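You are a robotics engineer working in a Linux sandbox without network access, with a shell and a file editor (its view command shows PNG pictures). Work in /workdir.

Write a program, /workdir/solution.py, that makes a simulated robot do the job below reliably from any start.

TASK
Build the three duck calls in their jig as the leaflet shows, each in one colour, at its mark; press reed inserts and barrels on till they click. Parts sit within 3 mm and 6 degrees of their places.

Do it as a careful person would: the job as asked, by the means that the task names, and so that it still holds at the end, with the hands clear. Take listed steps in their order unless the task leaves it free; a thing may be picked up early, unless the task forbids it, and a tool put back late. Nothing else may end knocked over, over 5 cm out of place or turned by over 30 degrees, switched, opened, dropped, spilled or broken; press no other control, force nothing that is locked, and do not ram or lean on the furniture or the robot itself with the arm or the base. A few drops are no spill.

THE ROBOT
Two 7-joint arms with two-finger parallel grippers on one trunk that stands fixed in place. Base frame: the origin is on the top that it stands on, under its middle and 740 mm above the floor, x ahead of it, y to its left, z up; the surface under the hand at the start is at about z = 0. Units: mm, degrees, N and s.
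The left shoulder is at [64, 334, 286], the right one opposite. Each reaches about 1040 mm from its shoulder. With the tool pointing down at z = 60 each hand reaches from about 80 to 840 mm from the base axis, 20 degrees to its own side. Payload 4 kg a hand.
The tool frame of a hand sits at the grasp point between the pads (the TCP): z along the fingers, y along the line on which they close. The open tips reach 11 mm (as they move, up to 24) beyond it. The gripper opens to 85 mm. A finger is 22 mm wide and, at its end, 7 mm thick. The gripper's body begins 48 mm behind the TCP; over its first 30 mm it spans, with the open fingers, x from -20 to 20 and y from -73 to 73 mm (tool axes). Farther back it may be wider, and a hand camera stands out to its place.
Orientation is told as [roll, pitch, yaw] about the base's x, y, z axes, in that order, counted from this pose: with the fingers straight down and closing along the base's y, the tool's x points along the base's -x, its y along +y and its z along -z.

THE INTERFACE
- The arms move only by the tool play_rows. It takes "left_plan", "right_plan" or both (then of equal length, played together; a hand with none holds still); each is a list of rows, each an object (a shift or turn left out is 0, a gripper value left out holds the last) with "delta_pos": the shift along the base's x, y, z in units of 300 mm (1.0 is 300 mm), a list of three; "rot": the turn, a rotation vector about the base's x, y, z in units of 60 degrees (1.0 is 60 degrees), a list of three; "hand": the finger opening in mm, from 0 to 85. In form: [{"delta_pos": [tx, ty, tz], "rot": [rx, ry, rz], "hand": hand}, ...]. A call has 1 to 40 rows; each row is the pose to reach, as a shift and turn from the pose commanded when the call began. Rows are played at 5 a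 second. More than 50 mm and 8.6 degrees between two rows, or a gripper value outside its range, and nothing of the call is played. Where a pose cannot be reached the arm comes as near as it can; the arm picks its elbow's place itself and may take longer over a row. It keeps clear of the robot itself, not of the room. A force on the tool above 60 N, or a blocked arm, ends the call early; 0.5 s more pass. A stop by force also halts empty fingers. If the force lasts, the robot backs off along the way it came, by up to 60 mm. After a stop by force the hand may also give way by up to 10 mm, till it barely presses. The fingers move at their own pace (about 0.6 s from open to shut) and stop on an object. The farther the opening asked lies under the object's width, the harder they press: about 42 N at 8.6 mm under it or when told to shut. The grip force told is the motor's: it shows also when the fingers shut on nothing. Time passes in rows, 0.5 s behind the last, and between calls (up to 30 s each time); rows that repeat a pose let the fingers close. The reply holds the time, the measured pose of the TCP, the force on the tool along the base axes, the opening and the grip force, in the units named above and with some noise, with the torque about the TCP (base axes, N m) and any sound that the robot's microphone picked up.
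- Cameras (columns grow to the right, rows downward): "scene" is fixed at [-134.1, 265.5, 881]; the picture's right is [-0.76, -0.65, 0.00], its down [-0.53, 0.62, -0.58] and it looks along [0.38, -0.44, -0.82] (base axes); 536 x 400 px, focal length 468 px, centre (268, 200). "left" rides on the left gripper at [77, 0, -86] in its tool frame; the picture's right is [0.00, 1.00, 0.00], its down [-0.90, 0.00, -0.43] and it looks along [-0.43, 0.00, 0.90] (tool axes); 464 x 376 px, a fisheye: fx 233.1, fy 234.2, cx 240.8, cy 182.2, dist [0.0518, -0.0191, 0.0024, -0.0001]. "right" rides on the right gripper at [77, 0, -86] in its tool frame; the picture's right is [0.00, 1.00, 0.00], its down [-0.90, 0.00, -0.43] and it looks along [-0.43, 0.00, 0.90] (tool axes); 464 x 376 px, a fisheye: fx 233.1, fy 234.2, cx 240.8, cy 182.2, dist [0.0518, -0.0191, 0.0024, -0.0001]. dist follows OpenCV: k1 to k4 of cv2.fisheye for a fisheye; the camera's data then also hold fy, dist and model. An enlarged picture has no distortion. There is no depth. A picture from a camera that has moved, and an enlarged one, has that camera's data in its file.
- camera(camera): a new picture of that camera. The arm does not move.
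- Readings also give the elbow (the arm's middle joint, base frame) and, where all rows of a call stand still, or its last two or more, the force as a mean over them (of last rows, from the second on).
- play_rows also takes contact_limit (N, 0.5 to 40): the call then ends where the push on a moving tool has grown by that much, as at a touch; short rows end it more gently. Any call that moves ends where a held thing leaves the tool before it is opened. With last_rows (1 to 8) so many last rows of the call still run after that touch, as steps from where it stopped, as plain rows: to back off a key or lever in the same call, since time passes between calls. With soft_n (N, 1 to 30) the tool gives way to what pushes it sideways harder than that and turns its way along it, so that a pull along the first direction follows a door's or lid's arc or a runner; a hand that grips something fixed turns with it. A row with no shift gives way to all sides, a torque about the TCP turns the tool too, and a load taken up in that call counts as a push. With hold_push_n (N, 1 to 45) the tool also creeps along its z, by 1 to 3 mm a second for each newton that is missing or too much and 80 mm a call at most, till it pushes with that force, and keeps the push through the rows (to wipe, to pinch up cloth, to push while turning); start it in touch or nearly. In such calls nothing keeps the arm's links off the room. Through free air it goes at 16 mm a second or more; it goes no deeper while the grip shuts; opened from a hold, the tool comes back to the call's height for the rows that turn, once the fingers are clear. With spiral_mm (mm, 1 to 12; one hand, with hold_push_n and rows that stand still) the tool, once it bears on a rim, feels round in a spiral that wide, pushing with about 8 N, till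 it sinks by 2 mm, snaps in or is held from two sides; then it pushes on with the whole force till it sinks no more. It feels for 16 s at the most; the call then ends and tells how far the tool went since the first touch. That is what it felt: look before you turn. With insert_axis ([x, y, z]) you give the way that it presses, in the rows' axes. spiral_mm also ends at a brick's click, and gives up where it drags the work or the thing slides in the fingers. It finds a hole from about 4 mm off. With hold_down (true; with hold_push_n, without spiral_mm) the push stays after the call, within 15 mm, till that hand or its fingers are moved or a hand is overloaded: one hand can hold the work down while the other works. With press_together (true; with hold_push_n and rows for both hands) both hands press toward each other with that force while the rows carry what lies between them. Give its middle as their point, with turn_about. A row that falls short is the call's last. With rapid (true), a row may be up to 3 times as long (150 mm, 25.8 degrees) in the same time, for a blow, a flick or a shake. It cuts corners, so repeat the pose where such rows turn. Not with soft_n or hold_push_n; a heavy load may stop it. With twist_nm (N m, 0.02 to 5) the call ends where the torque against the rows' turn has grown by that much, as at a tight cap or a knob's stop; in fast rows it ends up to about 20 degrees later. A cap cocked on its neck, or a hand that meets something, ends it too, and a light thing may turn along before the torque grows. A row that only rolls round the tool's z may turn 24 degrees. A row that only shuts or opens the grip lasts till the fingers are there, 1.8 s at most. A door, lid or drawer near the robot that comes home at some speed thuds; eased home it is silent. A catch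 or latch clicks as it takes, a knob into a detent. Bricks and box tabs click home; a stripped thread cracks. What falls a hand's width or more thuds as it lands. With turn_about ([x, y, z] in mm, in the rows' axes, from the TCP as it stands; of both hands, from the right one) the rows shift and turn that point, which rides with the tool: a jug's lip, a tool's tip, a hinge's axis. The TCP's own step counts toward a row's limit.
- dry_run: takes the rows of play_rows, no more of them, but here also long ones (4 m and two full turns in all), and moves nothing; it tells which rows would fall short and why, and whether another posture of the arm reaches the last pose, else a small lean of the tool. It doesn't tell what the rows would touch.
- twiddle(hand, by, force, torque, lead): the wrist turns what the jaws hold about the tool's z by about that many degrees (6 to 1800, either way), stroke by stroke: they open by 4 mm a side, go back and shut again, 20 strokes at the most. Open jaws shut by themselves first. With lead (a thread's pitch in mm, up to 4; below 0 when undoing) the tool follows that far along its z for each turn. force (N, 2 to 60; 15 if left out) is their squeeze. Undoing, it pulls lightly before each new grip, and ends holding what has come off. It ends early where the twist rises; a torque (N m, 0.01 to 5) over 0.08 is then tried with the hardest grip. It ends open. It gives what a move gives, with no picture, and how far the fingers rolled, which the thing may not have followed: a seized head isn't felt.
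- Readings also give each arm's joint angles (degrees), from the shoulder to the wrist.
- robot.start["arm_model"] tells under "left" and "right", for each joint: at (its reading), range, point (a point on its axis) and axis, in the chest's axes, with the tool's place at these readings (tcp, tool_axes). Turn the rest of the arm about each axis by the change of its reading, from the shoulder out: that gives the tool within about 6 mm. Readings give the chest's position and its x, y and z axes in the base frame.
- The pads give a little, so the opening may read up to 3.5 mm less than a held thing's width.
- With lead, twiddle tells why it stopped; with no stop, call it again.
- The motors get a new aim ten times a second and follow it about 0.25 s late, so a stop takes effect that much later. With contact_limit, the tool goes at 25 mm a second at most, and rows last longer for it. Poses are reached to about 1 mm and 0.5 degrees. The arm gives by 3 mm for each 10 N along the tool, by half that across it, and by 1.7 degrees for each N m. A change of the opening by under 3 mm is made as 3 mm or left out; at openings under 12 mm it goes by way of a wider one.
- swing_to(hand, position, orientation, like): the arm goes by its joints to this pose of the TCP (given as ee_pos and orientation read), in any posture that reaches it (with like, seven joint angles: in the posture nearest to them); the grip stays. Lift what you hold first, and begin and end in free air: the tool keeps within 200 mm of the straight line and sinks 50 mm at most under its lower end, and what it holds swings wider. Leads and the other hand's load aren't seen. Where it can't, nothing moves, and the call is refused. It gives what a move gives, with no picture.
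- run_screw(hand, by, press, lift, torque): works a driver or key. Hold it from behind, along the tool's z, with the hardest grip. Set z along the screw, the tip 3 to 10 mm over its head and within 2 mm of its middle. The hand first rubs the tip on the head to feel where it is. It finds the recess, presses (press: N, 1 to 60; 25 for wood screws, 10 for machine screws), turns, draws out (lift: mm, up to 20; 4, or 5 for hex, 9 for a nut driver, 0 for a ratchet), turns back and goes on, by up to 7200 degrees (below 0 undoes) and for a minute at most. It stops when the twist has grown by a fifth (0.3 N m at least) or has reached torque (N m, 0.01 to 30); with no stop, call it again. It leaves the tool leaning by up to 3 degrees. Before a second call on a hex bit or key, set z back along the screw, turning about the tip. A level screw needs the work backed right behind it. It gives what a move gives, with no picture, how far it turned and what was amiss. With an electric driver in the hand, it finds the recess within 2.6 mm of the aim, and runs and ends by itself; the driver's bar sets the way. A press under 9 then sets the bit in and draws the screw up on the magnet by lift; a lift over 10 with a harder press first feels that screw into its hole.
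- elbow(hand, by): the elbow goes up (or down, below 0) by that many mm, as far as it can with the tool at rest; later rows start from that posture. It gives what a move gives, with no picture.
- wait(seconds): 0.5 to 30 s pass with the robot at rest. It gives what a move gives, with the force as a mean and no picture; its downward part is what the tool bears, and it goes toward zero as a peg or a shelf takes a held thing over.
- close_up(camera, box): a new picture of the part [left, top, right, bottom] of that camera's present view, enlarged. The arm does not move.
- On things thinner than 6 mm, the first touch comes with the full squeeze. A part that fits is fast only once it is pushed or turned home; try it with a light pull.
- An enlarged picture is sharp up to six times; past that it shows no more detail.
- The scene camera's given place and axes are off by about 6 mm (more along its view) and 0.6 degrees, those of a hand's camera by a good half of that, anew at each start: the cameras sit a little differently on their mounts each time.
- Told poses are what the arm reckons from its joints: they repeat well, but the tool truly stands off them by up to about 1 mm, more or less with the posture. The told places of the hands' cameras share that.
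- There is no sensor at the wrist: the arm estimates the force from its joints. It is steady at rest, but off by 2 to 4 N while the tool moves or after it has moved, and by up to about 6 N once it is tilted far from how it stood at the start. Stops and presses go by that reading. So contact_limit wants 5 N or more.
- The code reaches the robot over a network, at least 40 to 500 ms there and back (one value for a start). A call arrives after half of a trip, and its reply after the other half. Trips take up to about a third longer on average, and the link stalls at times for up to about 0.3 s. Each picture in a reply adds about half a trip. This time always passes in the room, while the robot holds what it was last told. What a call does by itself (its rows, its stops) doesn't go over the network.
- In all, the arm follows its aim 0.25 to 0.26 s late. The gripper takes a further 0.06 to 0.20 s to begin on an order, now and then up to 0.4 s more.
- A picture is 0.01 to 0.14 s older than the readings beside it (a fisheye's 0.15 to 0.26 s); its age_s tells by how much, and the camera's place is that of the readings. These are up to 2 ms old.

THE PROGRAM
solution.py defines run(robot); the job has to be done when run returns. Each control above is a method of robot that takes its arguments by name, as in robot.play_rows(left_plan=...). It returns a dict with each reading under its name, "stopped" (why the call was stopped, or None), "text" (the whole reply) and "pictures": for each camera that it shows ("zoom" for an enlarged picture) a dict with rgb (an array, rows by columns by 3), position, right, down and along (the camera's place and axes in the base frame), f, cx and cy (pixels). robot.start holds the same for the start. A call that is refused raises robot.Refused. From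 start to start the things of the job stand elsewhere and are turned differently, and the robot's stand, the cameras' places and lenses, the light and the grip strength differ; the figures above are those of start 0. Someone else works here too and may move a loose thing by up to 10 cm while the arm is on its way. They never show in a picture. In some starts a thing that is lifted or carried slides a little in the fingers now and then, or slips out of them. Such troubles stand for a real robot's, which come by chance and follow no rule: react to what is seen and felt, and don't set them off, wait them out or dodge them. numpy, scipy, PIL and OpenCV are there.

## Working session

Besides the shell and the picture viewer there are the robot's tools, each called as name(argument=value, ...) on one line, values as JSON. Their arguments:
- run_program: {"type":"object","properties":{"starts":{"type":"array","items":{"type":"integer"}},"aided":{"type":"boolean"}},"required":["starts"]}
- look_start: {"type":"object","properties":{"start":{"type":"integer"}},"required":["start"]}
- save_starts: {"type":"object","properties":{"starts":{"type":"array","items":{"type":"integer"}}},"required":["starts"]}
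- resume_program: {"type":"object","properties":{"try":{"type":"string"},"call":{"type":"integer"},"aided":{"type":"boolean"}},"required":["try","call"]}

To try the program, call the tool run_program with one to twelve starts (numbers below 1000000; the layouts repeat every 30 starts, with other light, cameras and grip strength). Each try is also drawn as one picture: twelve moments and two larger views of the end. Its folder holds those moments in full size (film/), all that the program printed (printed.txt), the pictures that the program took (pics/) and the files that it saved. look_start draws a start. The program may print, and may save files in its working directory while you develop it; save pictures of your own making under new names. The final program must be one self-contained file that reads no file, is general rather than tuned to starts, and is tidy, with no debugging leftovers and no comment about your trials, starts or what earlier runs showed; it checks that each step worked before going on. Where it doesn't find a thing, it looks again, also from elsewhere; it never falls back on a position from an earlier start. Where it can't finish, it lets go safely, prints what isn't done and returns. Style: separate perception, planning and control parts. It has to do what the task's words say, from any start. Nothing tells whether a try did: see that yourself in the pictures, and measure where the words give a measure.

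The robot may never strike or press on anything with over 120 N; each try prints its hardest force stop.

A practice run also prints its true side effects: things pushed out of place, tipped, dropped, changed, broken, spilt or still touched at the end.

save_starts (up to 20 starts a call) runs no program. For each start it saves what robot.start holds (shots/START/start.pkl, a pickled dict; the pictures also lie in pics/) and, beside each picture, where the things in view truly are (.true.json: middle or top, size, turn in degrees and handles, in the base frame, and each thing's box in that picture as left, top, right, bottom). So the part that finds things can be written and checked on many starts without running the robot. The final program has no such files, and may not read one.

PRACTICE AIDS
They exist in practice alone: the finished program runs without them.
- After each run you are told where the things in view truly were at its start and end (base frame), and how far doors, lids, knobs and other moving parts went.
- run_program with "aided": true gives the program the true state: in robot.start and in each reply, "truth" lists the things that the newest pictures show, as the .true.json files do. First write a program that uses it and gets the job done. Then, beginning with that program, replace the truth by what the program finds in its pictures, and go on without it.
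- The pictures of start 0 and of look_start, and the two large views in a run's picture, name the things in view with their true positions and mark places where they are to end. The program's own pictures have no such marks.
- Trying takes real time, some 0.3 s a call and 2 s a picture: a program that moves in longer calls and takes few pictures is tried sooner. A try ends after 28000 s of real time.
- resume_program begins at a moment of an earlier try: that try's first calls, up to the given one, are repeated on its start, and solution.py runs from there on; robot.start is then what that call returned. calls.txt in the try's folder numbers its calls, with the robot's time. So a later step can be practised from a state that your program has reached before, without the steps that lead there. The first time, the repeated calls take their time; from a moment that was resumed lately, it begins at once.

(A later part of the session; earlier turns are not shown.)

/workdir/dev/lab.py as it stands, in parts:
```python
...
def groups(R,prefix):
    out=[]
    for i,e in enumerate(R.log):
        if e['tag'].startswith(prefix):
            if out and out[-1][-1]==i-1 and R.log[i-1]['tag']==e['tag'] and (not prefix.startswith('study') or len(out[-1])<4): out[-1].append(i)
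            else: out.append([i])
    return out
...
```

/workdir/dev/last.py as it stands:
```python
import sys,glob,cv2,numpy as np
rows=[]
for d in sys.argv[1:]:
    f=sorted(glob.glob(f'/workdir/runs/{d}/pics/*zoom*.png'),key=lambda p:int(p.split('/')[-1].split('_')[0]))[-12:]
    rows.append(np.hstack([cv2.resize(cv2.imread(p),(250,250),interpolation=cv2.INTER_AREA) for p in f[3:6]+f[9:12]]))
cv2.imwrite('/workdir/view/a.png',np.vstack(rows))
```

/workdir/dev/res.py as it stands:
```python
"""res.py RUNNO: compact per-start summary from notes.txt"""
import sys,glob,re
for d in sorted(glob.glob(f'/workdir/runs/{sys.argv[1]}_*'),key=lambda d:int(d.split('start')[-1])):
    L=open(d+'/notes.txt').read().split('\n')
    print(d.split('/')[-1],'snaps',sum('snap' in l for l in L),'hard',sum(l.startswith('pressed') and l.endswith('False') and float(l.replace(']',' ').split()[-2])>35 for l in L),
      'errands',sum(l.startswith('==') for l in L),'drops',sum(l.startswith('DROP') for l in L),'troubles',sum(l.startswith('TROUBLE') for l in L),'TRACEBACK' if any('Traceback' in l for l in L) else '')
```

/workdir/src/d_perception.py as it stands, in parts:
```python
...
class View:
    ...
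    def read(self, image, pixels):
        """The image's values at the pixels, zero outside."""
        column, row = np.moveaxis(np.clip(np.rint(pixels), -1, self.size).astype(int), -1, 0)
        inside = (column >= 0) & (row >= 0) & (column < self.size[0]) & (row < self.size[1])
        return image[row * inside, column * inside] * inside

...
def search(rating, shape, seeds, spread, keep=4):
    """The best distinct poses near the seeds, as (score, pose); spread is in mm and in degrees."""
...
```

View /workdir/view/a.png

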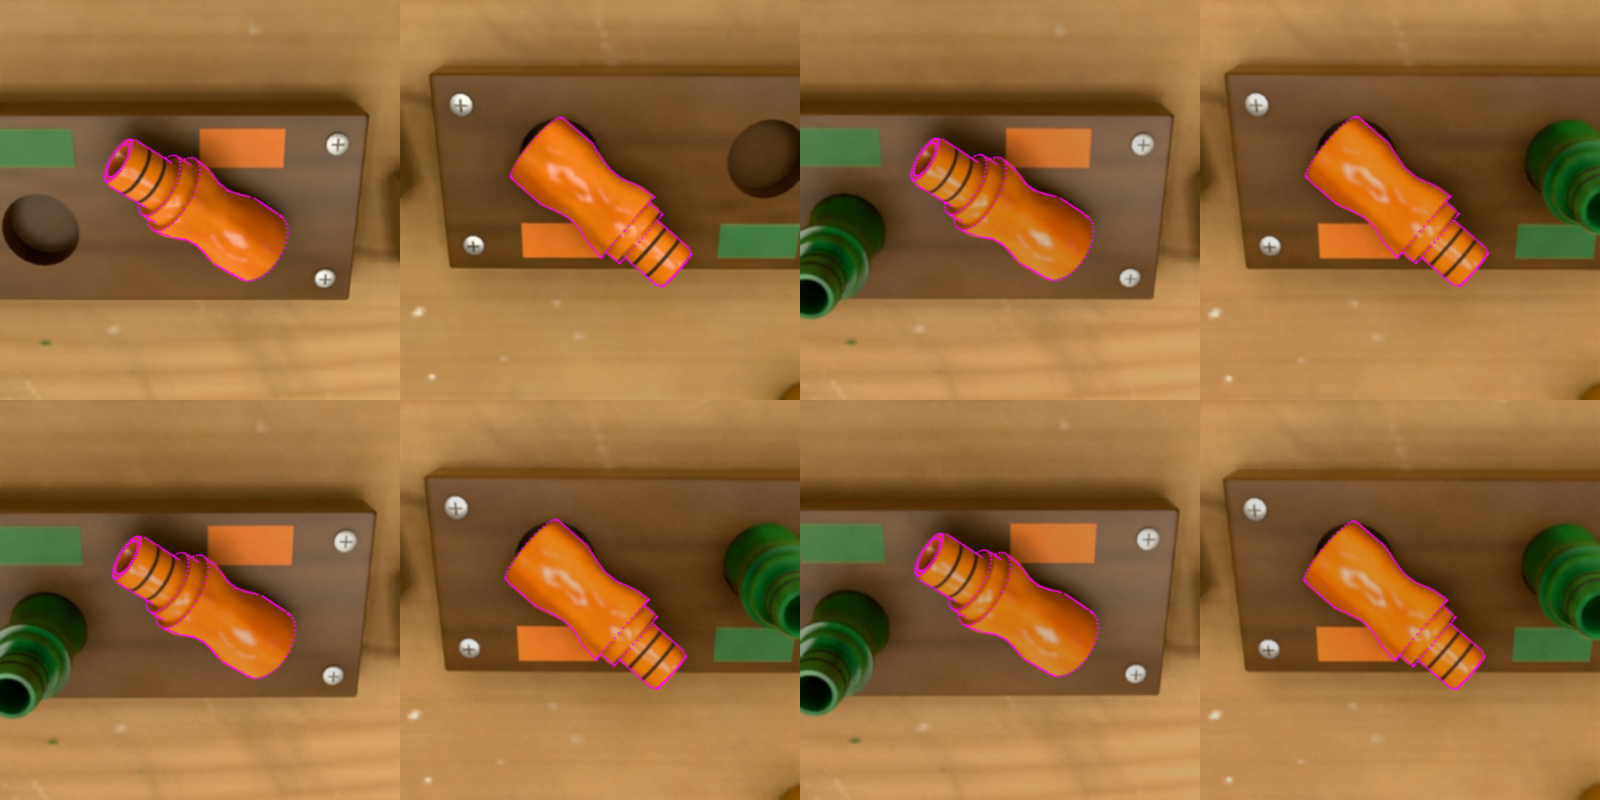

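```bash
cd /workdir; cat > dev/t52.py <<'E'
import glob,re
for f in sorted(glob.glob('/workdir/runs/0[2-9]*/notes.txt')):
    L=open(f).read().split('\n'); cur=None; pend=None
    for i,l in enumerate(L):
        if l.startswith('=='): cur=' '.join(l.split()[1:3]); n=0
        if l.startswith('pic') and 'hover' in l: n=1
        if l.startswith('TROUBLE') and ('left the tool' in l or "between the fingers" in l or 'on purpose' in l):
            row=re.search(r'row (\d+)',l); ex=None
            for m in L[i+1:]:
                if m.startswith('=='): break
                if m.startswith('examine '+cur): ex=m; 
                if m.startswith('examine '+cur) and (s:=re.search(r'\] ([\d.]+) \(',m)) and float(s[1])>.9: break
            s=re.search(r'\] ([\d.]+) \(array\((\[.*?\])\), array\((\[.*?\])\)',ex or '')
            print(f.split('/')[3][:12], 'INJ' if 'purpose' in l else '', cur, 'hov'*n, row and row[1], s and ' '.join(s.groups()).replace(' ',''))
E
python3 dev/t52.py | grep -v INJ | cut -c1-110; grep -n -B3 -A3 "refused" runs/043_start120/notes.txt | cut -c1-250; python3 dev/res.py 043
```

```text
020_start3  brass band  1 None
023_start14  green bell  4 None
023_start9  orange bell  4 None
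024_start17  green barrel  None 1.01[358.06,186.83,103.43][0.02,0.02,1.]
025_start17  brass band  None 1.25[482.03,-123.17,6.13][0.,0.02,1.]
025_start19  brass band  None 1.27[315.04,-420.18,6.96][-0.,0.,1.]
026_start20  green bell  15 1.17[414.38,-49.05,15.19][0.84,0.54,0.]
027_start23  white bell  4 1.16[298.59,369.77,15.94][0.6,-0.8,-0.]
027_start26  brass band  None 1.26[140.92,-111.66,6.43][0.01,0.02,1.]
027_start27  orange barrel  5 1.33[294.49,-127.22,15.21][0.1,1.,-0.03]
029_start1  green barrel  4 1.32[438.97,-231.64,15.78][-0.37,-0.93,-0.03]
029_start29  brass band  None 1.2[469.93,-127.44,6.35][0.01,0.,1.]
031_start3  orange barrel  9 1.35[266.18,-401.53,15.17][-0.99,0.14,-0.02]
031_start6  brass band  None 1.27[366.56,-302.31,6.13][0.02,-0.,1.]
031_start7  orange bell hov 4 1.3[308.21,219.05,44.37][-0.,0.,1.]
031_start7  white bell  5 1.06[277.81,383.28,37.][0.,0.,1.]
031_start7  brass band  6 1.54[444.41,-257.17,6.1][0.,0.01,1.]
032_start73  brass band  10 1.46[59.6,-223.28,4.72][0.01,0.01,1.]
032_start73  brass band  20 1.08[499.88,139.29,6.63][-0.,0.02,1.]
032_start73  orange barrel  16 1.11[110.52,-390.7,16.34][-0.28,-0.96,-0.02]
032_start74  white barrel  10 1.49[125.86,-191.96,14.57][-0.91,0.41,-0.02]
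032_start74  white barrel  4 1.39[143.22,-213.33,15.25][-0.91,0.42,-0.02]
032_start74  white barrel  3 1.38[331.04,-302.64,14.74][0.4,0.92,-0.03]
032_start75  green bell hov None 1.27[357.34,-10.7,46.73][-0.,0.14,0.99]
032_start75  white bell  4 1.13[123.96,175.85,15.69][0.45,-0.89,-0.]
032_start75  green barrel  10 1.2[183.31,-7.5,15.31][-0.19,-0.98,-0.03]
032_start75  green barrel  2 1.11[148.78,2.72,15.23][-0.15,-0.99,-0.02]
032_start75  green barrel  5 1.25[223.5,123.9,15.45][-0.6,-0.8,-0.02]
032_start77  orange barrel  14 1.37[464.95,162.3,15.44][-0.28,-0.96,-0.03]
032_start84  orange barrel  1 1.07[245.12,-387.65,15.28][0.61,0.79,-0.04]
034_start60  brass band  5 1.14[414.61,-272.83,6.24][0.01,0.01,1.]
034_start62  white barrel  4 1.51[354.68,-315.59,16.][0.22,-0.97,-0.03]
034_start62  white barrel  10 1.28[348.95,-93.82,15.39][0.99,-0.14,-0.02]
034_start65  orange barrel  6 1.38[137.26,-187.31,15.93][0.6,0.8,-0.03]
034_start67  white bell hov None 1.15[312.22,50.14,47.11][0.14,-0.01,0.99]
034_start67  green barrel  2 1.19[27.58,-177.42,14.49][-0.37,0.93,-0.03]
034_start67  green barrel  3 1.2[22.15,-165.18,13.81][-0.45,0.89,-0.02]
034_start68  white bell  4 1.07[253.78,36.18,15.77][-0.34,-0.94,-0.]
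034_start68  brass band  None 1.36[155.07,-173.17,7.09][0.01,-0.01,1.]
034_start75  brass band  5 1.15[230.,-137.36,6.43][-0.01,0.02,1.]
034_start75  green barrel  12 1.03[192.18,160.23,14.79][0.09,1.,-0.03]
034_start75  green barrel  20 1.1[231.22,-19.52,14.7][0.45,-0.89,-0.02]
035_start72  brass band  None 1.2[417.56,-405.35,7.18][-0.01,-0.,1.]
035_start86  orange barrel  14 1.44[158.65,-350.01,15.36][0.92,-0.4,-0.05]
035_start89  brass band  None 1.3[364.07,-384.32,5.52][0.01,-0.01,1.]
036_start75  green barrel  6 1.41[216.64,39.86,15.32][-0.03,1.,-0.03]
042_start102  orange barrel  25 1.38[375.79,47.03,15.74][0.94,0.34,-0.03]
042_start102  orange barrel  3 1.12[363.98,72.5,15.34][0.94,0.34,-0.03]
042_start102  white barrel  6 1.57[384.34,338.37,15.99][0.48,0.88,-0.03]
042_start104  brass band  1 1.33[218.6,-164.24,6.69][-0.,0.01,1.]
042_start104  brass band  4 1.14[214.86,-153.42,6.48][0.01,-0.01,1.]
042_start105  green bell  13 1.15[475.86,-84.06,15.41][0.87,-0.49,0.01]
042_start105  brass band  None 1.1[188.21,106.2,6.37][-0.01,-0.01,1.]
042_start105  white insert  13 0.97[428.99,178.25,53.56][-0.01,0.,1.]
042_start110  brass band  None 1.28[267.38,-332.99,6.69][0.,0.01,1.]
042_start110  brass band  5 1.39[162.54,-343.71,6.52][0.,-0.,1.]
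042_start110  brass band  13 1.37[159.99,-197.45,6.03][-0.,-0.,1.]
043_start115  brass band  11 1.3[393.64,-148.74,6.72][0.,0.,1.]
043_start117  orange bell  15 0.49[342.66,152.34,34.74][0.34,0.94,-0.02]
043_start118  brass band  None 1.12[172.93,-148.68,6.35][0.,0.01,1.]
043_start119  green bell  10 1.09[277.2,216.35,14.98][0.31,-0.95,0.01]
043_start119  white bell  5 1.19[274.41,124.64,16.49][0.33,-0.94,-0.]
043_start119  white bell  3 1.16[273.47,126.33,15.51][0.36,-0.93,0.]
043_start120  brass band  None 1.15[301.64,-436.62,7.54][0.,-0.02,1.]
043_start121  white barrel  7 1.3[566.04,316.73,16.06][-0.91,-0.41,-0.03]
043_start123  white barrel  7 1.33[75.22,-73.05,15.82][0.99,0.16,-0.03]
043_start124  orange bell  3 1.28[127.68,180.21,36.76][-0.,0.,1.]
043_start124  brass band  None 1.28[155.93,-280.07,6.48][0.,-0.,1.]
268-done 1.07
269-home? [0. 0. 0.] 0.0 0.0
270-== white barrel left 2.15 put_on [-0.   47.   29.78] [  0.   -45.     0.04]
271:TROUBLE 1431.5 swing_to was refused: it found no way there; nothing moved
272-leaflet 0.49 [525.07 -93.63   0.  ]
273-block 0.84
274-white barrel 0.81 0.82 [122.73 -66.35  17.78]
043_start114 snaps 6 hard 0 errands 13 drops 0 troubles 0 
043_start115 snaps 6 hard 0 errands 14 drops 0 troubles 1 
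043_start116 snaps 6 hard 0 errands 16 drops 0 troubles 0 
043_start117 snaps 4 hard 0 errands 10 drops 0 troubles 9 
043_start118 snaps 6 hard 0 errands 13 drops 0 troubles 1 
043_start119 snaps 6 hard 0 errands 18 drops 0 troubles 3 
043_start120 snaps 6 hard 0 errands 15 drops 0 troubles 2 
043_start121 snaps 6 hard 1 errands 19 drops 0 troubles 3 
043_start122 snaps 6 hard 0 errands 13 drops 0 troubles 0 
043_start123 snaps 6 hard 0 errands 14 drops 0 troubles 1 
043_start124 snaps 6 hard 0 errands 15 drops 0 troubles 2 
043_start125 snaps 6 hard 0 errands 15 drops 0 troubles 0 
```

```bash
cd /workdir; python3 dev/last.py 043_start121; cat src/a_geometry.py src/b_robot.py
```

```text
"""Build three duck calls in their jig: bells, brass bands, reed inserts, barrels.

Perception fits models of the things to pictures from the hands' cameras and keeps a Scene.
Planning picks a hand, a grip and a route for a part in that scene. Control plays the plans,
checks each step by sight, touch and sound, and takes stock anew after any trouble.

Lengths are in mm, angles in degrees and forces in N. A pose is a 4 x 4 matrix in the base frame;
most helpers also take stacks of them.
"""
import copy
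import itertools
from dataclasses import dataclass, replace

import cv2
import numpy as np
from scipy.optimize import least_squares
from scipy.spatial.transform import Rotation

# ======================================================================================
# Geometry
# ======================================================================================

X, Y, Z = np.eye(3)
DOWN = np.diag([-1.0, 1.0, -1.0, 1.0])


def unit(v):
    return v / (np.linalg.norm(v, axis=-1, keepdims=True) + 1e-12)


def wrap(degrees):
    return (np.asarray(degrees) + 180.0) % 360.0 - 180.0


def heading(v):
    return np.degrees(np.arctan2(v[..., 1], v[..., 0]))


def angle_between(a, b):
    return np.degrees(np.arccos(np.clip((unit(a) * unit(b)).sum(-1), -1, 1)))


def shift(v):
    v = np.asarray(v, float)
    pose = np.tile(np.eye(4), v.shape[:-1] + (1, 1))
    pose[..., :3, 3] = v
    return pose


def turn(axis, degrees):
    a = np.radians(np.asarray(degrees, float))[..., None, None]
    k = np.zeros((4, 4))
    k[:3, :3] = np.cross(np.eye(3), axis)
    return np.eye(4) + np.sin(a) * k + (1 - np.cos(a)) * (k @ k)


def twist(rotvec):
    rotvec = np.asarray(rotvec, float)
    pose = shift(np.zeros_like(rotvec))
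    pose[..., :3, :3] = Rotation.from_rotvec(rotvec.reshape(-1, 3), degrees=True).as_matrix().reshape(rotvec.shape + (3,))
    return pose


def pose_from(position, axes):
    pose = shift(position)
    pose[:3, :3] = Rotation.from_matrix(np.transpose(axes)).as_matrix()
    return pose


def rotvec_between(a, b):
    """The turn about the base's axes that takes the axes of pose a to those of pose b."""
    delta = b[..., :3, :3] @ np.swapaxes(a[..., :3, :3], -1, -2)
    return Rotation.from_matrix(delta.reshape(-1, 3, 3)).as_rotvec(degrees=True).reshape(delta.shape[:-1])


def inverse(pose):
    return np.linalg.inv(pose)


def origin(pose):
    return pose[..., :3, 3]


def axis_of(pose):
    return pose[..., :3, 2]


def placed(pose, points):
    return points @ np.swapaxes(pose[..., :3, :3], -1, -2) + pose[..., None, :3, 3]


def local(pose, points):
    return (points - origin(pose)) @ pose[:3, :3]


def moved_to(pose, position):
    pose = pose.copy()
    pose[..., :3, 3] = position
    return pose


def at_height(pose, z):
    return shift((z - origin(pose)[..., 2])[..., None] * Z) @ pose


def blend(a, b, t):
    return moved_to(twist(t * rotvec_between(a, b)) @ a, (1 - t) * origin(a) + t * origin(b))


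def tool_pose(position, roll=0.0, pitch=0.0, yaw=0.0):
    return shift(position) @ turn(Z, yaw) @ turn(Y, pitch) @ turn(X, roll) @ DOWN


def tool_angles(pose):
    return Rotation.from_matrix((pose @ DOWN)[:3, :3]).as_euler("xyz", degrees=True)


def level_axes(tool):
    """Upright axes with y along the line on which the fingers close."""
    return turn(Z, heading(tool[:3, 1]) - 90)


def box_distance(points, low, high):
    gap = np.maximum(np.asarray(low) - points, points - np.asarray(high))
    return np.linalg.norm(np.maximum(gap, 0), axis=-1) + np.minimum(gap.max(-1), 0)


def cylinder_distance(points, radius, length):
    across = np.hypot(points[..., 0], points[..., 1]) - radius
    along = np.maximum(-points[..., 2], points[..., 2] - length)
    return np.hypot(np.maximum(across, 0), np.maximum(along, 0)) + np.minimum(np.maximum(across, along), 0)


def rod_distance(points, start, end, radius):
    start, span = np.asarray(start, float), np.subtract(end, start)
    t = np.clip((points - start) @ span / (span @ span), 0, 1)
    return np.linalg.norm(points - start - t[..., None] * span, axis=-1) - radius


# ======================================================================================
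# Models: the robot
# ======================================================================================

SIDES = ("left", "right")
PAD_HALF_WIDTH = 11.0
# The mast between the arms, as rods (start, end, radius).
MAST = (((0, 0, -50), (0, 0, 10), 50), ((0, 0, 0), (0, 0, 110), 32), ((-100, 0, 108), (50, 0, 108), 38),
        ((0, 0, 120), (-160, 0, 720), 22), ((-160, 0, 720), (-110, 0, 840), 70))
# Palm, wrist and camera, as spheres (x, y, z, radius) in the tool frame.
BEHIND_FINGERS = np.array([
    (0, -16, -70, 23), (0, 16, -70, 23), (0, 0, -110, 42), (0, 0, -150, 42), (0, 0, -190, 42),
    (0, 0, -230, 44), (0, 0, -270, 50), (77, 0, -103, 22), (52, 0, -118, 12), (-42, 0, -107, 24),
    (56, -30, -156, 23), (56, 0, -156, 23), (56, 30, -156, 23)], float)


def fingertip(opening):
    """How far beyond the TCP the fingers end."""
    swing = np.arcsin((opening / 2 - 4.8) / 57.1)
    return 23.7 - 52.3 * (1 - np.cos(swing))


def hand_spheres(opening):
    """The hand as spheres (x, y, z, radius) in the tool frame."""
    tip, half = fingertip(opening), opening / 2
    finger = [(x, half + 3.5, tip - back, 4) for x in (-7, 0, 7) for back in (4, 13, 22, 31)]
    finger += [(0, half + 7, tip - back, 6.5) for back in (17, 28)]
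    knuckle = np.array([0, half + 11, tip - 48, 14])
    crank = np.array([0, 47 + 0.07 * opening, -58 - 0.26 * opening, 15])
    finger = np.vstack([finger, knuckle, (knuckle + crank) / 2, crank, (0, half / 2 + 10, -52, 19)])
    return np.vstack([finger, finger * (1, -1, 1, 1), BEHIND_FINGERS])


def rod_spheres(rods):
    """Centres and radii of spheres along rods (start, end, radius)."""
    rows = [(*np.add(start, t * np.subtract(end, start)), radius) for start, end, radius in rods
            for t in np.linspace(0, 1, int(1.5 * np.linalg.norm(np.subtract(end, start)) / radius) + 2)]
    return np.array(rows)[:, :3], np.array(rows)[:, 3]


class ArmModel:
    """Kinematics of one arm, for stacks of postures."""

    def __init__(self, side, start):
        told = start["arm_model"][side]
        self.side = side
        self.outward = 1.0 if side == "left" else -1.0
        self.limits = np.array(told["range"], float)
        self.points = np.array(told["point"], float) + start["chest position"]
        self.axes = unit(np.array(told["axis"], float))
        self.tool = pose_from(np.add(told["tcp"], start["chest position"]), told["tool_axes"])
        self.points, self.axes, self.tool = self.chain(-np.array(told["at"], float))
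        self.shoulder = self.points[1]
        self.upper, self.fore, self.hand = np.diff([*self.points[[1, 3, 5], 2], self.tool[2, 3]])

    def chain(self, q):
        """The joints' points and axes, and the tool's pose."""
        pose = np.tile(np.eye(4), q.shape[:-1] + (1, 1))
        points, axes = [], []
        for i, (point, axis) in enumerate(zip(self.points, self.axes)):
            points.append(pose[..., :3, :3] @ point + origin(pose))
            axes.append(pose[..., :3, :3] @ axis)
            joint = turn(axis, q[..., i])
            joint[..., :3, 3] = point - joint[..., :3, :3] @ point
            pose = pose @ joint
        return np.stack(points, -2), np.stack(axes, -2), pose @ self.tool

    def pose(self, q):
        return self.chain(q)[2]

    def wrist(self, pose):
        """From the shoulder to the wrist."""
        return origin(pose) - self.hand * axis_of(pose) - self.shoulder

    def raised(self, pose, z):
        """The pose at another height, drawn towards the shoulder where the arm would be nearly stretched."""
        pose = at_height(pose, z)
        out, up = self.wrist(pose) * (1, 1, 0), self.wrist(pose)[..., 2]
        excess = np.linalg.norm(out, axis=-1) - np.sqrt(np.maximum((0.91 * (self.upper + self.fore)) ** 2 - up ** 2, 0))
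        return shift(-np.maximum(excess, 0)[..., None] * unit(out)) @ pose

    def follow(self, q, goal, rounds=2):
        """The smallest change of the joints that brings the tool to a nearby goal, as rows do it."""
        for _ in range(rounds):
            points, axes, pose = self.chain(q)
            columns = np.concatenate([np.cross(axes, origin(pose)[..., None, :] - points) / 1000, axes], -1)
            error = np.concatenate([(origin(goal) - origin(pose)) / 1000, np.radians(rotvec_between(pose, goal))], -1)
            gram = np.swapaxes(columns, -1, -2) @ columns + 1e-4 * np.eye(6)
            q = q + np.degrees(columns @ np.linalg.solve(gram, error[..., None]))[..., 0]
        return q

    def track(self, q, path):
        """The postures along paths (paths, steps, 4, 4) that begin at the postures q."""
        postures = []
        for step in range(path.shape[1]):
            q = self.follow(q, path[:, step])
            postures.append(q)
        return np.stack(postures, 1)

    def solve(self, goal, swivel):
        """The elbow-up posture that reaches each goal with the elbow swung aside by swivel."""
        upper, fore, wrist = self.upper, self.fore, self.wrist(goal)
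        reach = np.clip(np.linalg.norm(wrist, axis=-1, keepdims=True), upper - fore + 1, upper + fore - 1)
        ahead = unit(wrist)
        aside = unit(np.cross(Z, ahead))
        along = (upper ** 2 - fore ** 2 + reach ** 2) / (2 * reach)
        angle = np.radians(swivel)[..., None]
        raised = np.cos(angle) * np.cross(ahead, aside) + np.sin(angle) * aside
        elbow = along * ahead + np.sqrt(upper ** 2 - along ** 2) * raised
        frame, q = np.tile(np.eye(4), goal.shape[:-2] + (1, 1)), []
        for link, near in ((elbow, heading(wrist)), (wrist - elbow, None), (axis_of(goal), None)):
            link = np.einsum("...ji,...j->...i", frame[..., :3, :3], link)
            spin, bend = heading(link), angle_between(link, Z)
            if near is not None:
                back = np.abs(wrap(spin - near)) > 100
                spin, bend = wrap(spin + 180 * back), np.where(back, -bend, bend)
            frame = frame @ turn(Z, spin) @ turn(Y, bend)
            q += [spin, bend]
        q.append(heading((inverse(frame) @ goal @ inverse(self.tool))[..., :3, 0]))
        q = np.stack(q, -1) * np.sign(self.axes.sum(1))
        return wrap(self.follow(q, goal, rounds=3))

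    def slack(self, q):
        """Degrees left before the nearest joint limit."""
        return np.minimum(q - self.limits[:, 0], self.limits[:, 1] - q).min(-1)

    def link_spheres(self, q):
        """Centres and radii of spheres that cover the upper arm and the forearm."""
        points = self.chain(q)[0]
        shoulder, elbow, wrist = (points[..., i, None, :] for i in (1, 3, 5))
        upper = shoulder + np.linspace(0, 1, 8)[:, None] * (elbow - shoulder)
        fore = elbow + np.linspace(0, 1, 7)[1:, None] * (wrist - elbow)
        return np.concatenate([upper, fore], -2), np.array([72, 62, 54, 52, 52, 54, 60, 68, 56, 50, 48, 48, 52, 58.0])

    def rods(self, q):
        """The whole arm as rods (start, end, radius), its fixed foot first."""
        points, _, pose = self.chain(q)
        foot = self.points[0] * (1, 1, 0)
        return [(foot, foot + self.shoulder[2] * Z, 50), (points[1] - 10 * Z, points[1] + 10 * Z, 70),
                (points[1], points[3], 62), (points[3], points[5], 60), (points[5], origin(pose) - 60 * axis_of(pose), 90)]
```

View /workdir/view/a.png

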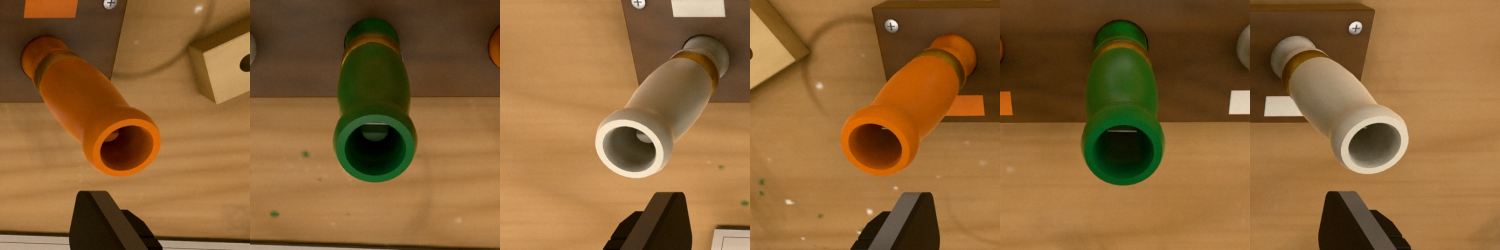

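```bash
cd /workdir; cat dev/res.py; grep -nE "==|pressed|TROUBLE|lowered|heard|verify" runs/043_start121/notes.txt | sed -n 18,90p | cut -c1-170; grep -n -i -B4 -A3 "refused" runs/043_start120/calls.txt | cut -c1-330; grep -l "was refused" runs/*/notes.txt; grep -A1 "white barrel" runs/043_start120/notes.txt | grep "=="
```

```text
"""res.py RUNNO: compact per-start summary from notes.txt"""
import sys,glob,re
for d in sorted(glob.glob(f'/workdir/runs/{sys.argv[1]}_*'),key=lambda d:int(d.split('start')[-1])):
    L=open(d+'/notes.txt').read().split('\n')
    print(d.split('/')[-1],'snaps',sum('snap' in l for l in L),'hard',sum(l.startswith('pressed') and l.endswith('False') and float(l.replace(']',' ').split()[-2])>35 for l in L),
      'errands',sum(l.startswith('==') for l in L),'drops',sum(l.startswith('DROP') for l in L),'troubles',sum(l.startswith('TROUBLE') for l in L),'TRACEBACK' if any('Traceback' in l for l in L) else '')
127:pressed [ 0.72 -0.38 -0.2 ] [-1.1  3.9 10.6] False
131:== brass band right 3.34 put_on [  -0.   -15.  -145.5] [   0.    -15.   -153.06]
140:lowered [-0.16  0.18  0.41] [-0.1 -1.6  0.9]
141:pressed [-0.21  0.45  0.12] [-0.6 -1.7 10. ] False
146:verify brass band 1.06
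148:verify brass band 0.98
150:verify brass band 0.92
152:== orange insert right 3.97 put_on [   0.     0.  -151.2] [   0.      0.   -179.87]
161:lowered [ 0.38  0.16 10.58] [0.6 1.7 0.3]
162:  heard 744.9 snap None
163:pressed [ 0.27  1.49 -0.02] [-1.  -0.3 17.4] True
167:== green insert right 5.43 put_on [   0.     0.  -151.2] [   0.      0.   -179.87]
176:lowered [-0.12 -0.05 11.46] [ 0.  -0.4  0.5]
177:  heard 791.3 snap None
178:pressed [0.66 0.6  0.76] [-1.5 -0.3 19.9] True
182:== white insert right 4.62 put_on [   0.     0.  -151.2] [   0.      0.   -179.87]
191:lowered [ 0.88  0.18 11.19] [ 0.6 -0.8  0.6]
192:  heard 842.6 snap None
193:pressed [ 0.99  0.23 -0.01] [-1.6 -0.9 20.5] True
198:verify orange insert 1.13
200:verify green insert 0.97
202:verify white insert 1.02
204:TROUBLE check ['green insert']
220:== green insert left 1.72 press_home [ 0.89  1.41 30.27] [0.   0.   0.13]
224:pressed [ 2.11 -3.02 -2.09] [-1.3  9.5 41.6] False
229:verify orange insert 1.1
231:verify green insert 1.13
233:verify white insert 1.08
235:== orange barrel right 11.45 lay_down [  0.    38.   -94.51] [  0.    38.   -94.51]
240:  heard 1241.2 None stopped in row 29 (right hand): the force on the tool changed by as much as was asked; the commanded pose now 
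241:  heard 1242.5 None stopped in row 3 (right hand): the force on the tool changed by as much as was asked; the commanded pose now l
245:== orange barrel left 1.68 put_on [ 0.   47.   85.72] [   0.    -45.   -119.87]
255:lowered [-0.28  0.17 14.8 ] [ 2.6 -0.6 -1. ]
256:  heard 1349.1 snap None
257:pressed [ 1.01  0.91 -1.26] [-1.  -1.1 16.7] True
261:== green barrel left 2.62 put_on [-0.   47.   70.36] [  0.   -45.     0.13]
271:lowered [ 0.31 -0.42 15.11] [-0.3 -0.3  0.8]
272:  heard 1412.9 snap None
273:pressed [ 1.31 -0.7  -1.08] [-3.8  3.8 17.8] True
277:== white barrel left -0.08 stroke [-58.     0.   -12.96] [-58.     0.   -12.96]
281:  heard 1455.7 None stopped in row 8 (left hand): the force on the tool changed by as much as was asked; the commanded pose now li
286:== white barrel left 5.71 lay_down [  -0.      2.   -101.47] [  -0.      2.   -161.47]
291:  heard 1564.5 None stopped in row 30 (left hand): the force on the tool changed by as much as was asked; the commanded pose now l
292:  heard 1565.9 None stopped in row 3 (left hand): the force on the tool changed by as much as was asked; the commanded pose now li
296:== white barrel right 2.01 put_on [  -0.     47.   -161.82] [ -0.   -45.   120.13]
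301:  heard 1637.5 thud stopped in row 7 (right hand): the held thing left the tool; the commanded pose is now the measured one
302:TROUBLE 1641.4 the right hand ended 571 mm short: stopped in row 7 (right hand): the held thing left the tool; the commanded pose is now the measured one
309:== white barrel right 2.95 put_on [   0.     47.   -156.06] [  0.   -45.   120.13]
319:  heard 1830.7 None stopped in row 19 (right hand): the force on the tool changed by as much as was asked; the commanded pose now 
320:lowered [-0.55  0.79 21.92] [ 1.  -0.3 -3.5]
321:pressed [-1.7   1.13 16.47] [ 0.1 -0.1 12.6] False
325:  heard 1855.4 None stopped in row 26 (right hand): the force on the tool changed by as much as was asked; the commanded pose now 
327:TROUBLE 1863.5 the white barrel has turned in the fingers
334:== white barrel right 3.34 lay_down [  -0.     47.   -155.81] [  -0.     47.   -155.81]
339:  heard 2059.2 None stopped in row 30 (right hand): the force on the tool changed by as much as was asked; the commanded pose now 
343:== white barrel right 2.0 put_on [   0.     47.   -155.37] [  0.   -45.   120.14]
353:lowered [ 0.22 -0.33 14.79] [-1.2  0.6  2.8]
354:  heard 2170.0 snap None
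355:pressed [0.24 0.27 0.02] [-3.  -1.3 15.9] True
360:verify orange barrel 1.2
362:verify green barrel 1.1
364:verify white barrel 1.2
runs/027_start24/notes.txt
runs/043_start120/notes.txt
== white barrel left 2.15 put_on [-0.   47.   29.78] [  0.   -45.     0.04]
== white barrel left 3.81 put_on [ 0.   47.   30.34] [  0.   -45.     0.03]
```

```bash
cd /workdir; sed -n 167,234p runs/043_start121/notes.txt | cut -c1-150 | grep -vE "^(white|green|orange) barrel|leaflet|block"; grep -n " 14[23][0-9]\.[0-9]" runs/043_start120/calls.txt | cut -c1-300; head -3 runs/043_start120/calls.txt | cut -c1-200; grep -B3 -A1 "was refused" runs/027_start24/notes.txt | cut -c1-200
```

```text
== green insert right 5.43 put_on [   0.     0.  -151.2] [   0.      0.   -179.87]
pic 111 pick t 758.4
near green insert 1.02 [0.03 0.22 0.  ] [0.   0.   0.31]
grip 15.9 [ 0.06 -0.33  0.37] [0.6 0.2 1.1]
pic 112 hover t 774.7
held 0.33[ 0.3 -0.2 -0. ] 0.27[ 0.3 -0.1 -1. ] 0.24[ 0.  0. -5.] 0.29[ 0.2  0.1 -7.3]
swing 0.39 0.41 8.11
jig [-0.55  0.29  0.21]
bell 0.76 [-0.88 -0.23  0.21]
lowered [-0.12 -0.05 11.46] [ 0.  -0.4  0.5]
  heard 791.3 snap None
pressed [0.66 0.6  0.76] [-1.5 -0.3 19.9] True
pic 113 done t 798.8
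done 0.97
home? [0. 0. 0.] 0.0 0.0
== white insert right 4.62 put_on [   0.     0.  -151.2] [   0.      0.   -179.87]
pic 114 pick t 806.9
near white insert 0.92 [0.58 0.34 0.  ] [0.   0.   0.98]
grip 15.9 [-0.65  0.43  0.47] [ 0.3 -1.   0.7]
pic 115 hover t 825.9
held 0.55[0.3 0.  0.2] 0.53[-0.3  0.   1. ] 0.33[-0.1  0.1 -3.1] 0.26[-0.2  0.  -9.8]
swing 0.58 0.57 0.33
jig [-0.43  0.38  0.43]
bell 0.75 [-0.48 -0.14  0.43]
lowered [ 0.88  0.18 11.19] [ 0.6 -0.8  0.6]
  heard 842.6 snap None
pressed [ 0.99  0.23 -0.01] [-1.6 -0.9 20.5] True
pic 116 done t 849.7
done 1.13
home? [0. 0. 0.] 0.0 0.0
pic 117 check t 871.5
verify orange insert 1.13
home? [-0.05  0.41  0.01] 0.33 0.61
verify green insert 0.97
home? [-0.28 -2.08 -0.43] 1.51 27.51
verify white insert 1.02
home? [-0.97  0.25 -0.53] 1.38 0.71
TROUBLE check ['green insert']
slots [0.   0.   0.02 0.   0.   0.01 0.   0.   0.01]
slot green 0.42 [ 0.31 -1.12  0.  ] -1.01 27.81
likely green insert [(0.4, array([ 309., -165.,   95.]))]
pic 181 study green insert t 1071.0
examine green insert [0.14] [1.22 1.21 1.2  1.2  1.19 1.22] 1.22 (array([ 308.3, -165.4,   94.9]), array([ 0.03, -0.  ,  1.  ]), array([ 0.86,  0.5 , 
home? [-1.44 -0.16 -0.09] 1.67 30.13
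== green insert left 1.72 press_home [ 0.89  1.41 30.27] [0.   0.   0.13]
pic 185 pick t 1116.8
near green insert 1.11 [-0.28 -0.05  0.  ] [-0.   -0.   -0.64]
grip 15.9 [-0.5  -0.23 -0.32] [-0.8  0.6  1.2]
pressed [ 2.11 -3.02 -2.09] [-1.3  9.5 41.6] False
pic 186 done t 1154.2
done 1.14
home? [0. 0. 0.] 0.0 0.0
pic 187 check t 1161.4
verify orange insert 1.1
home? [ 0.01  0.35 -0.84] 0.13 0.63
verify green insert 1.13
home? [-1.3  -0.04  0.23] 1.63 0.03
verify white insert 1.08
home? [-0.39  0.29 -0.44] 0.86 1.29
688:688 1420.6 s play_rows
689:689 1421.8 s play_rows
690:690 1423.1 s play_rows
691:691 1424.3 s play_rows
692:692 1425.9 s play_rows
693:693 1428.2 s play_rows
694:694 1428.5 s close_up
695:695 1431.5 s play_rows
696:696 1435.9 s swing_to
1 0.9 s play_rows
2 1.9 s play_rows
3 6.2 s swing_to
done 1.55
home? [0. 0. 0.] 0.0 0.0
== white barrel right 10.2 put_on [ -0.    37.   177.07] [ -0.  -55.    0.1]
TROUBLE 1246.2 swing_to was refused: it found no way there; nothing moved
leaflet 0.55 [ 358.99 -125.52    0.  ]
--
white barrel 0.81 0.81 [ -29.24 -410.21   17.78]
white barrel 0.5 0.31 [ -95.84 -410.83   17.78]
== white barrel right 11.74 put_on [ -0.    37.   177.19] [ -0.  -55.    0.1]
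TROUBLE 1683.7 swing_to was refused: it found no way there; nothing moved
leaflet 0.55 [ 357.71 -126.84    0.  ]
```

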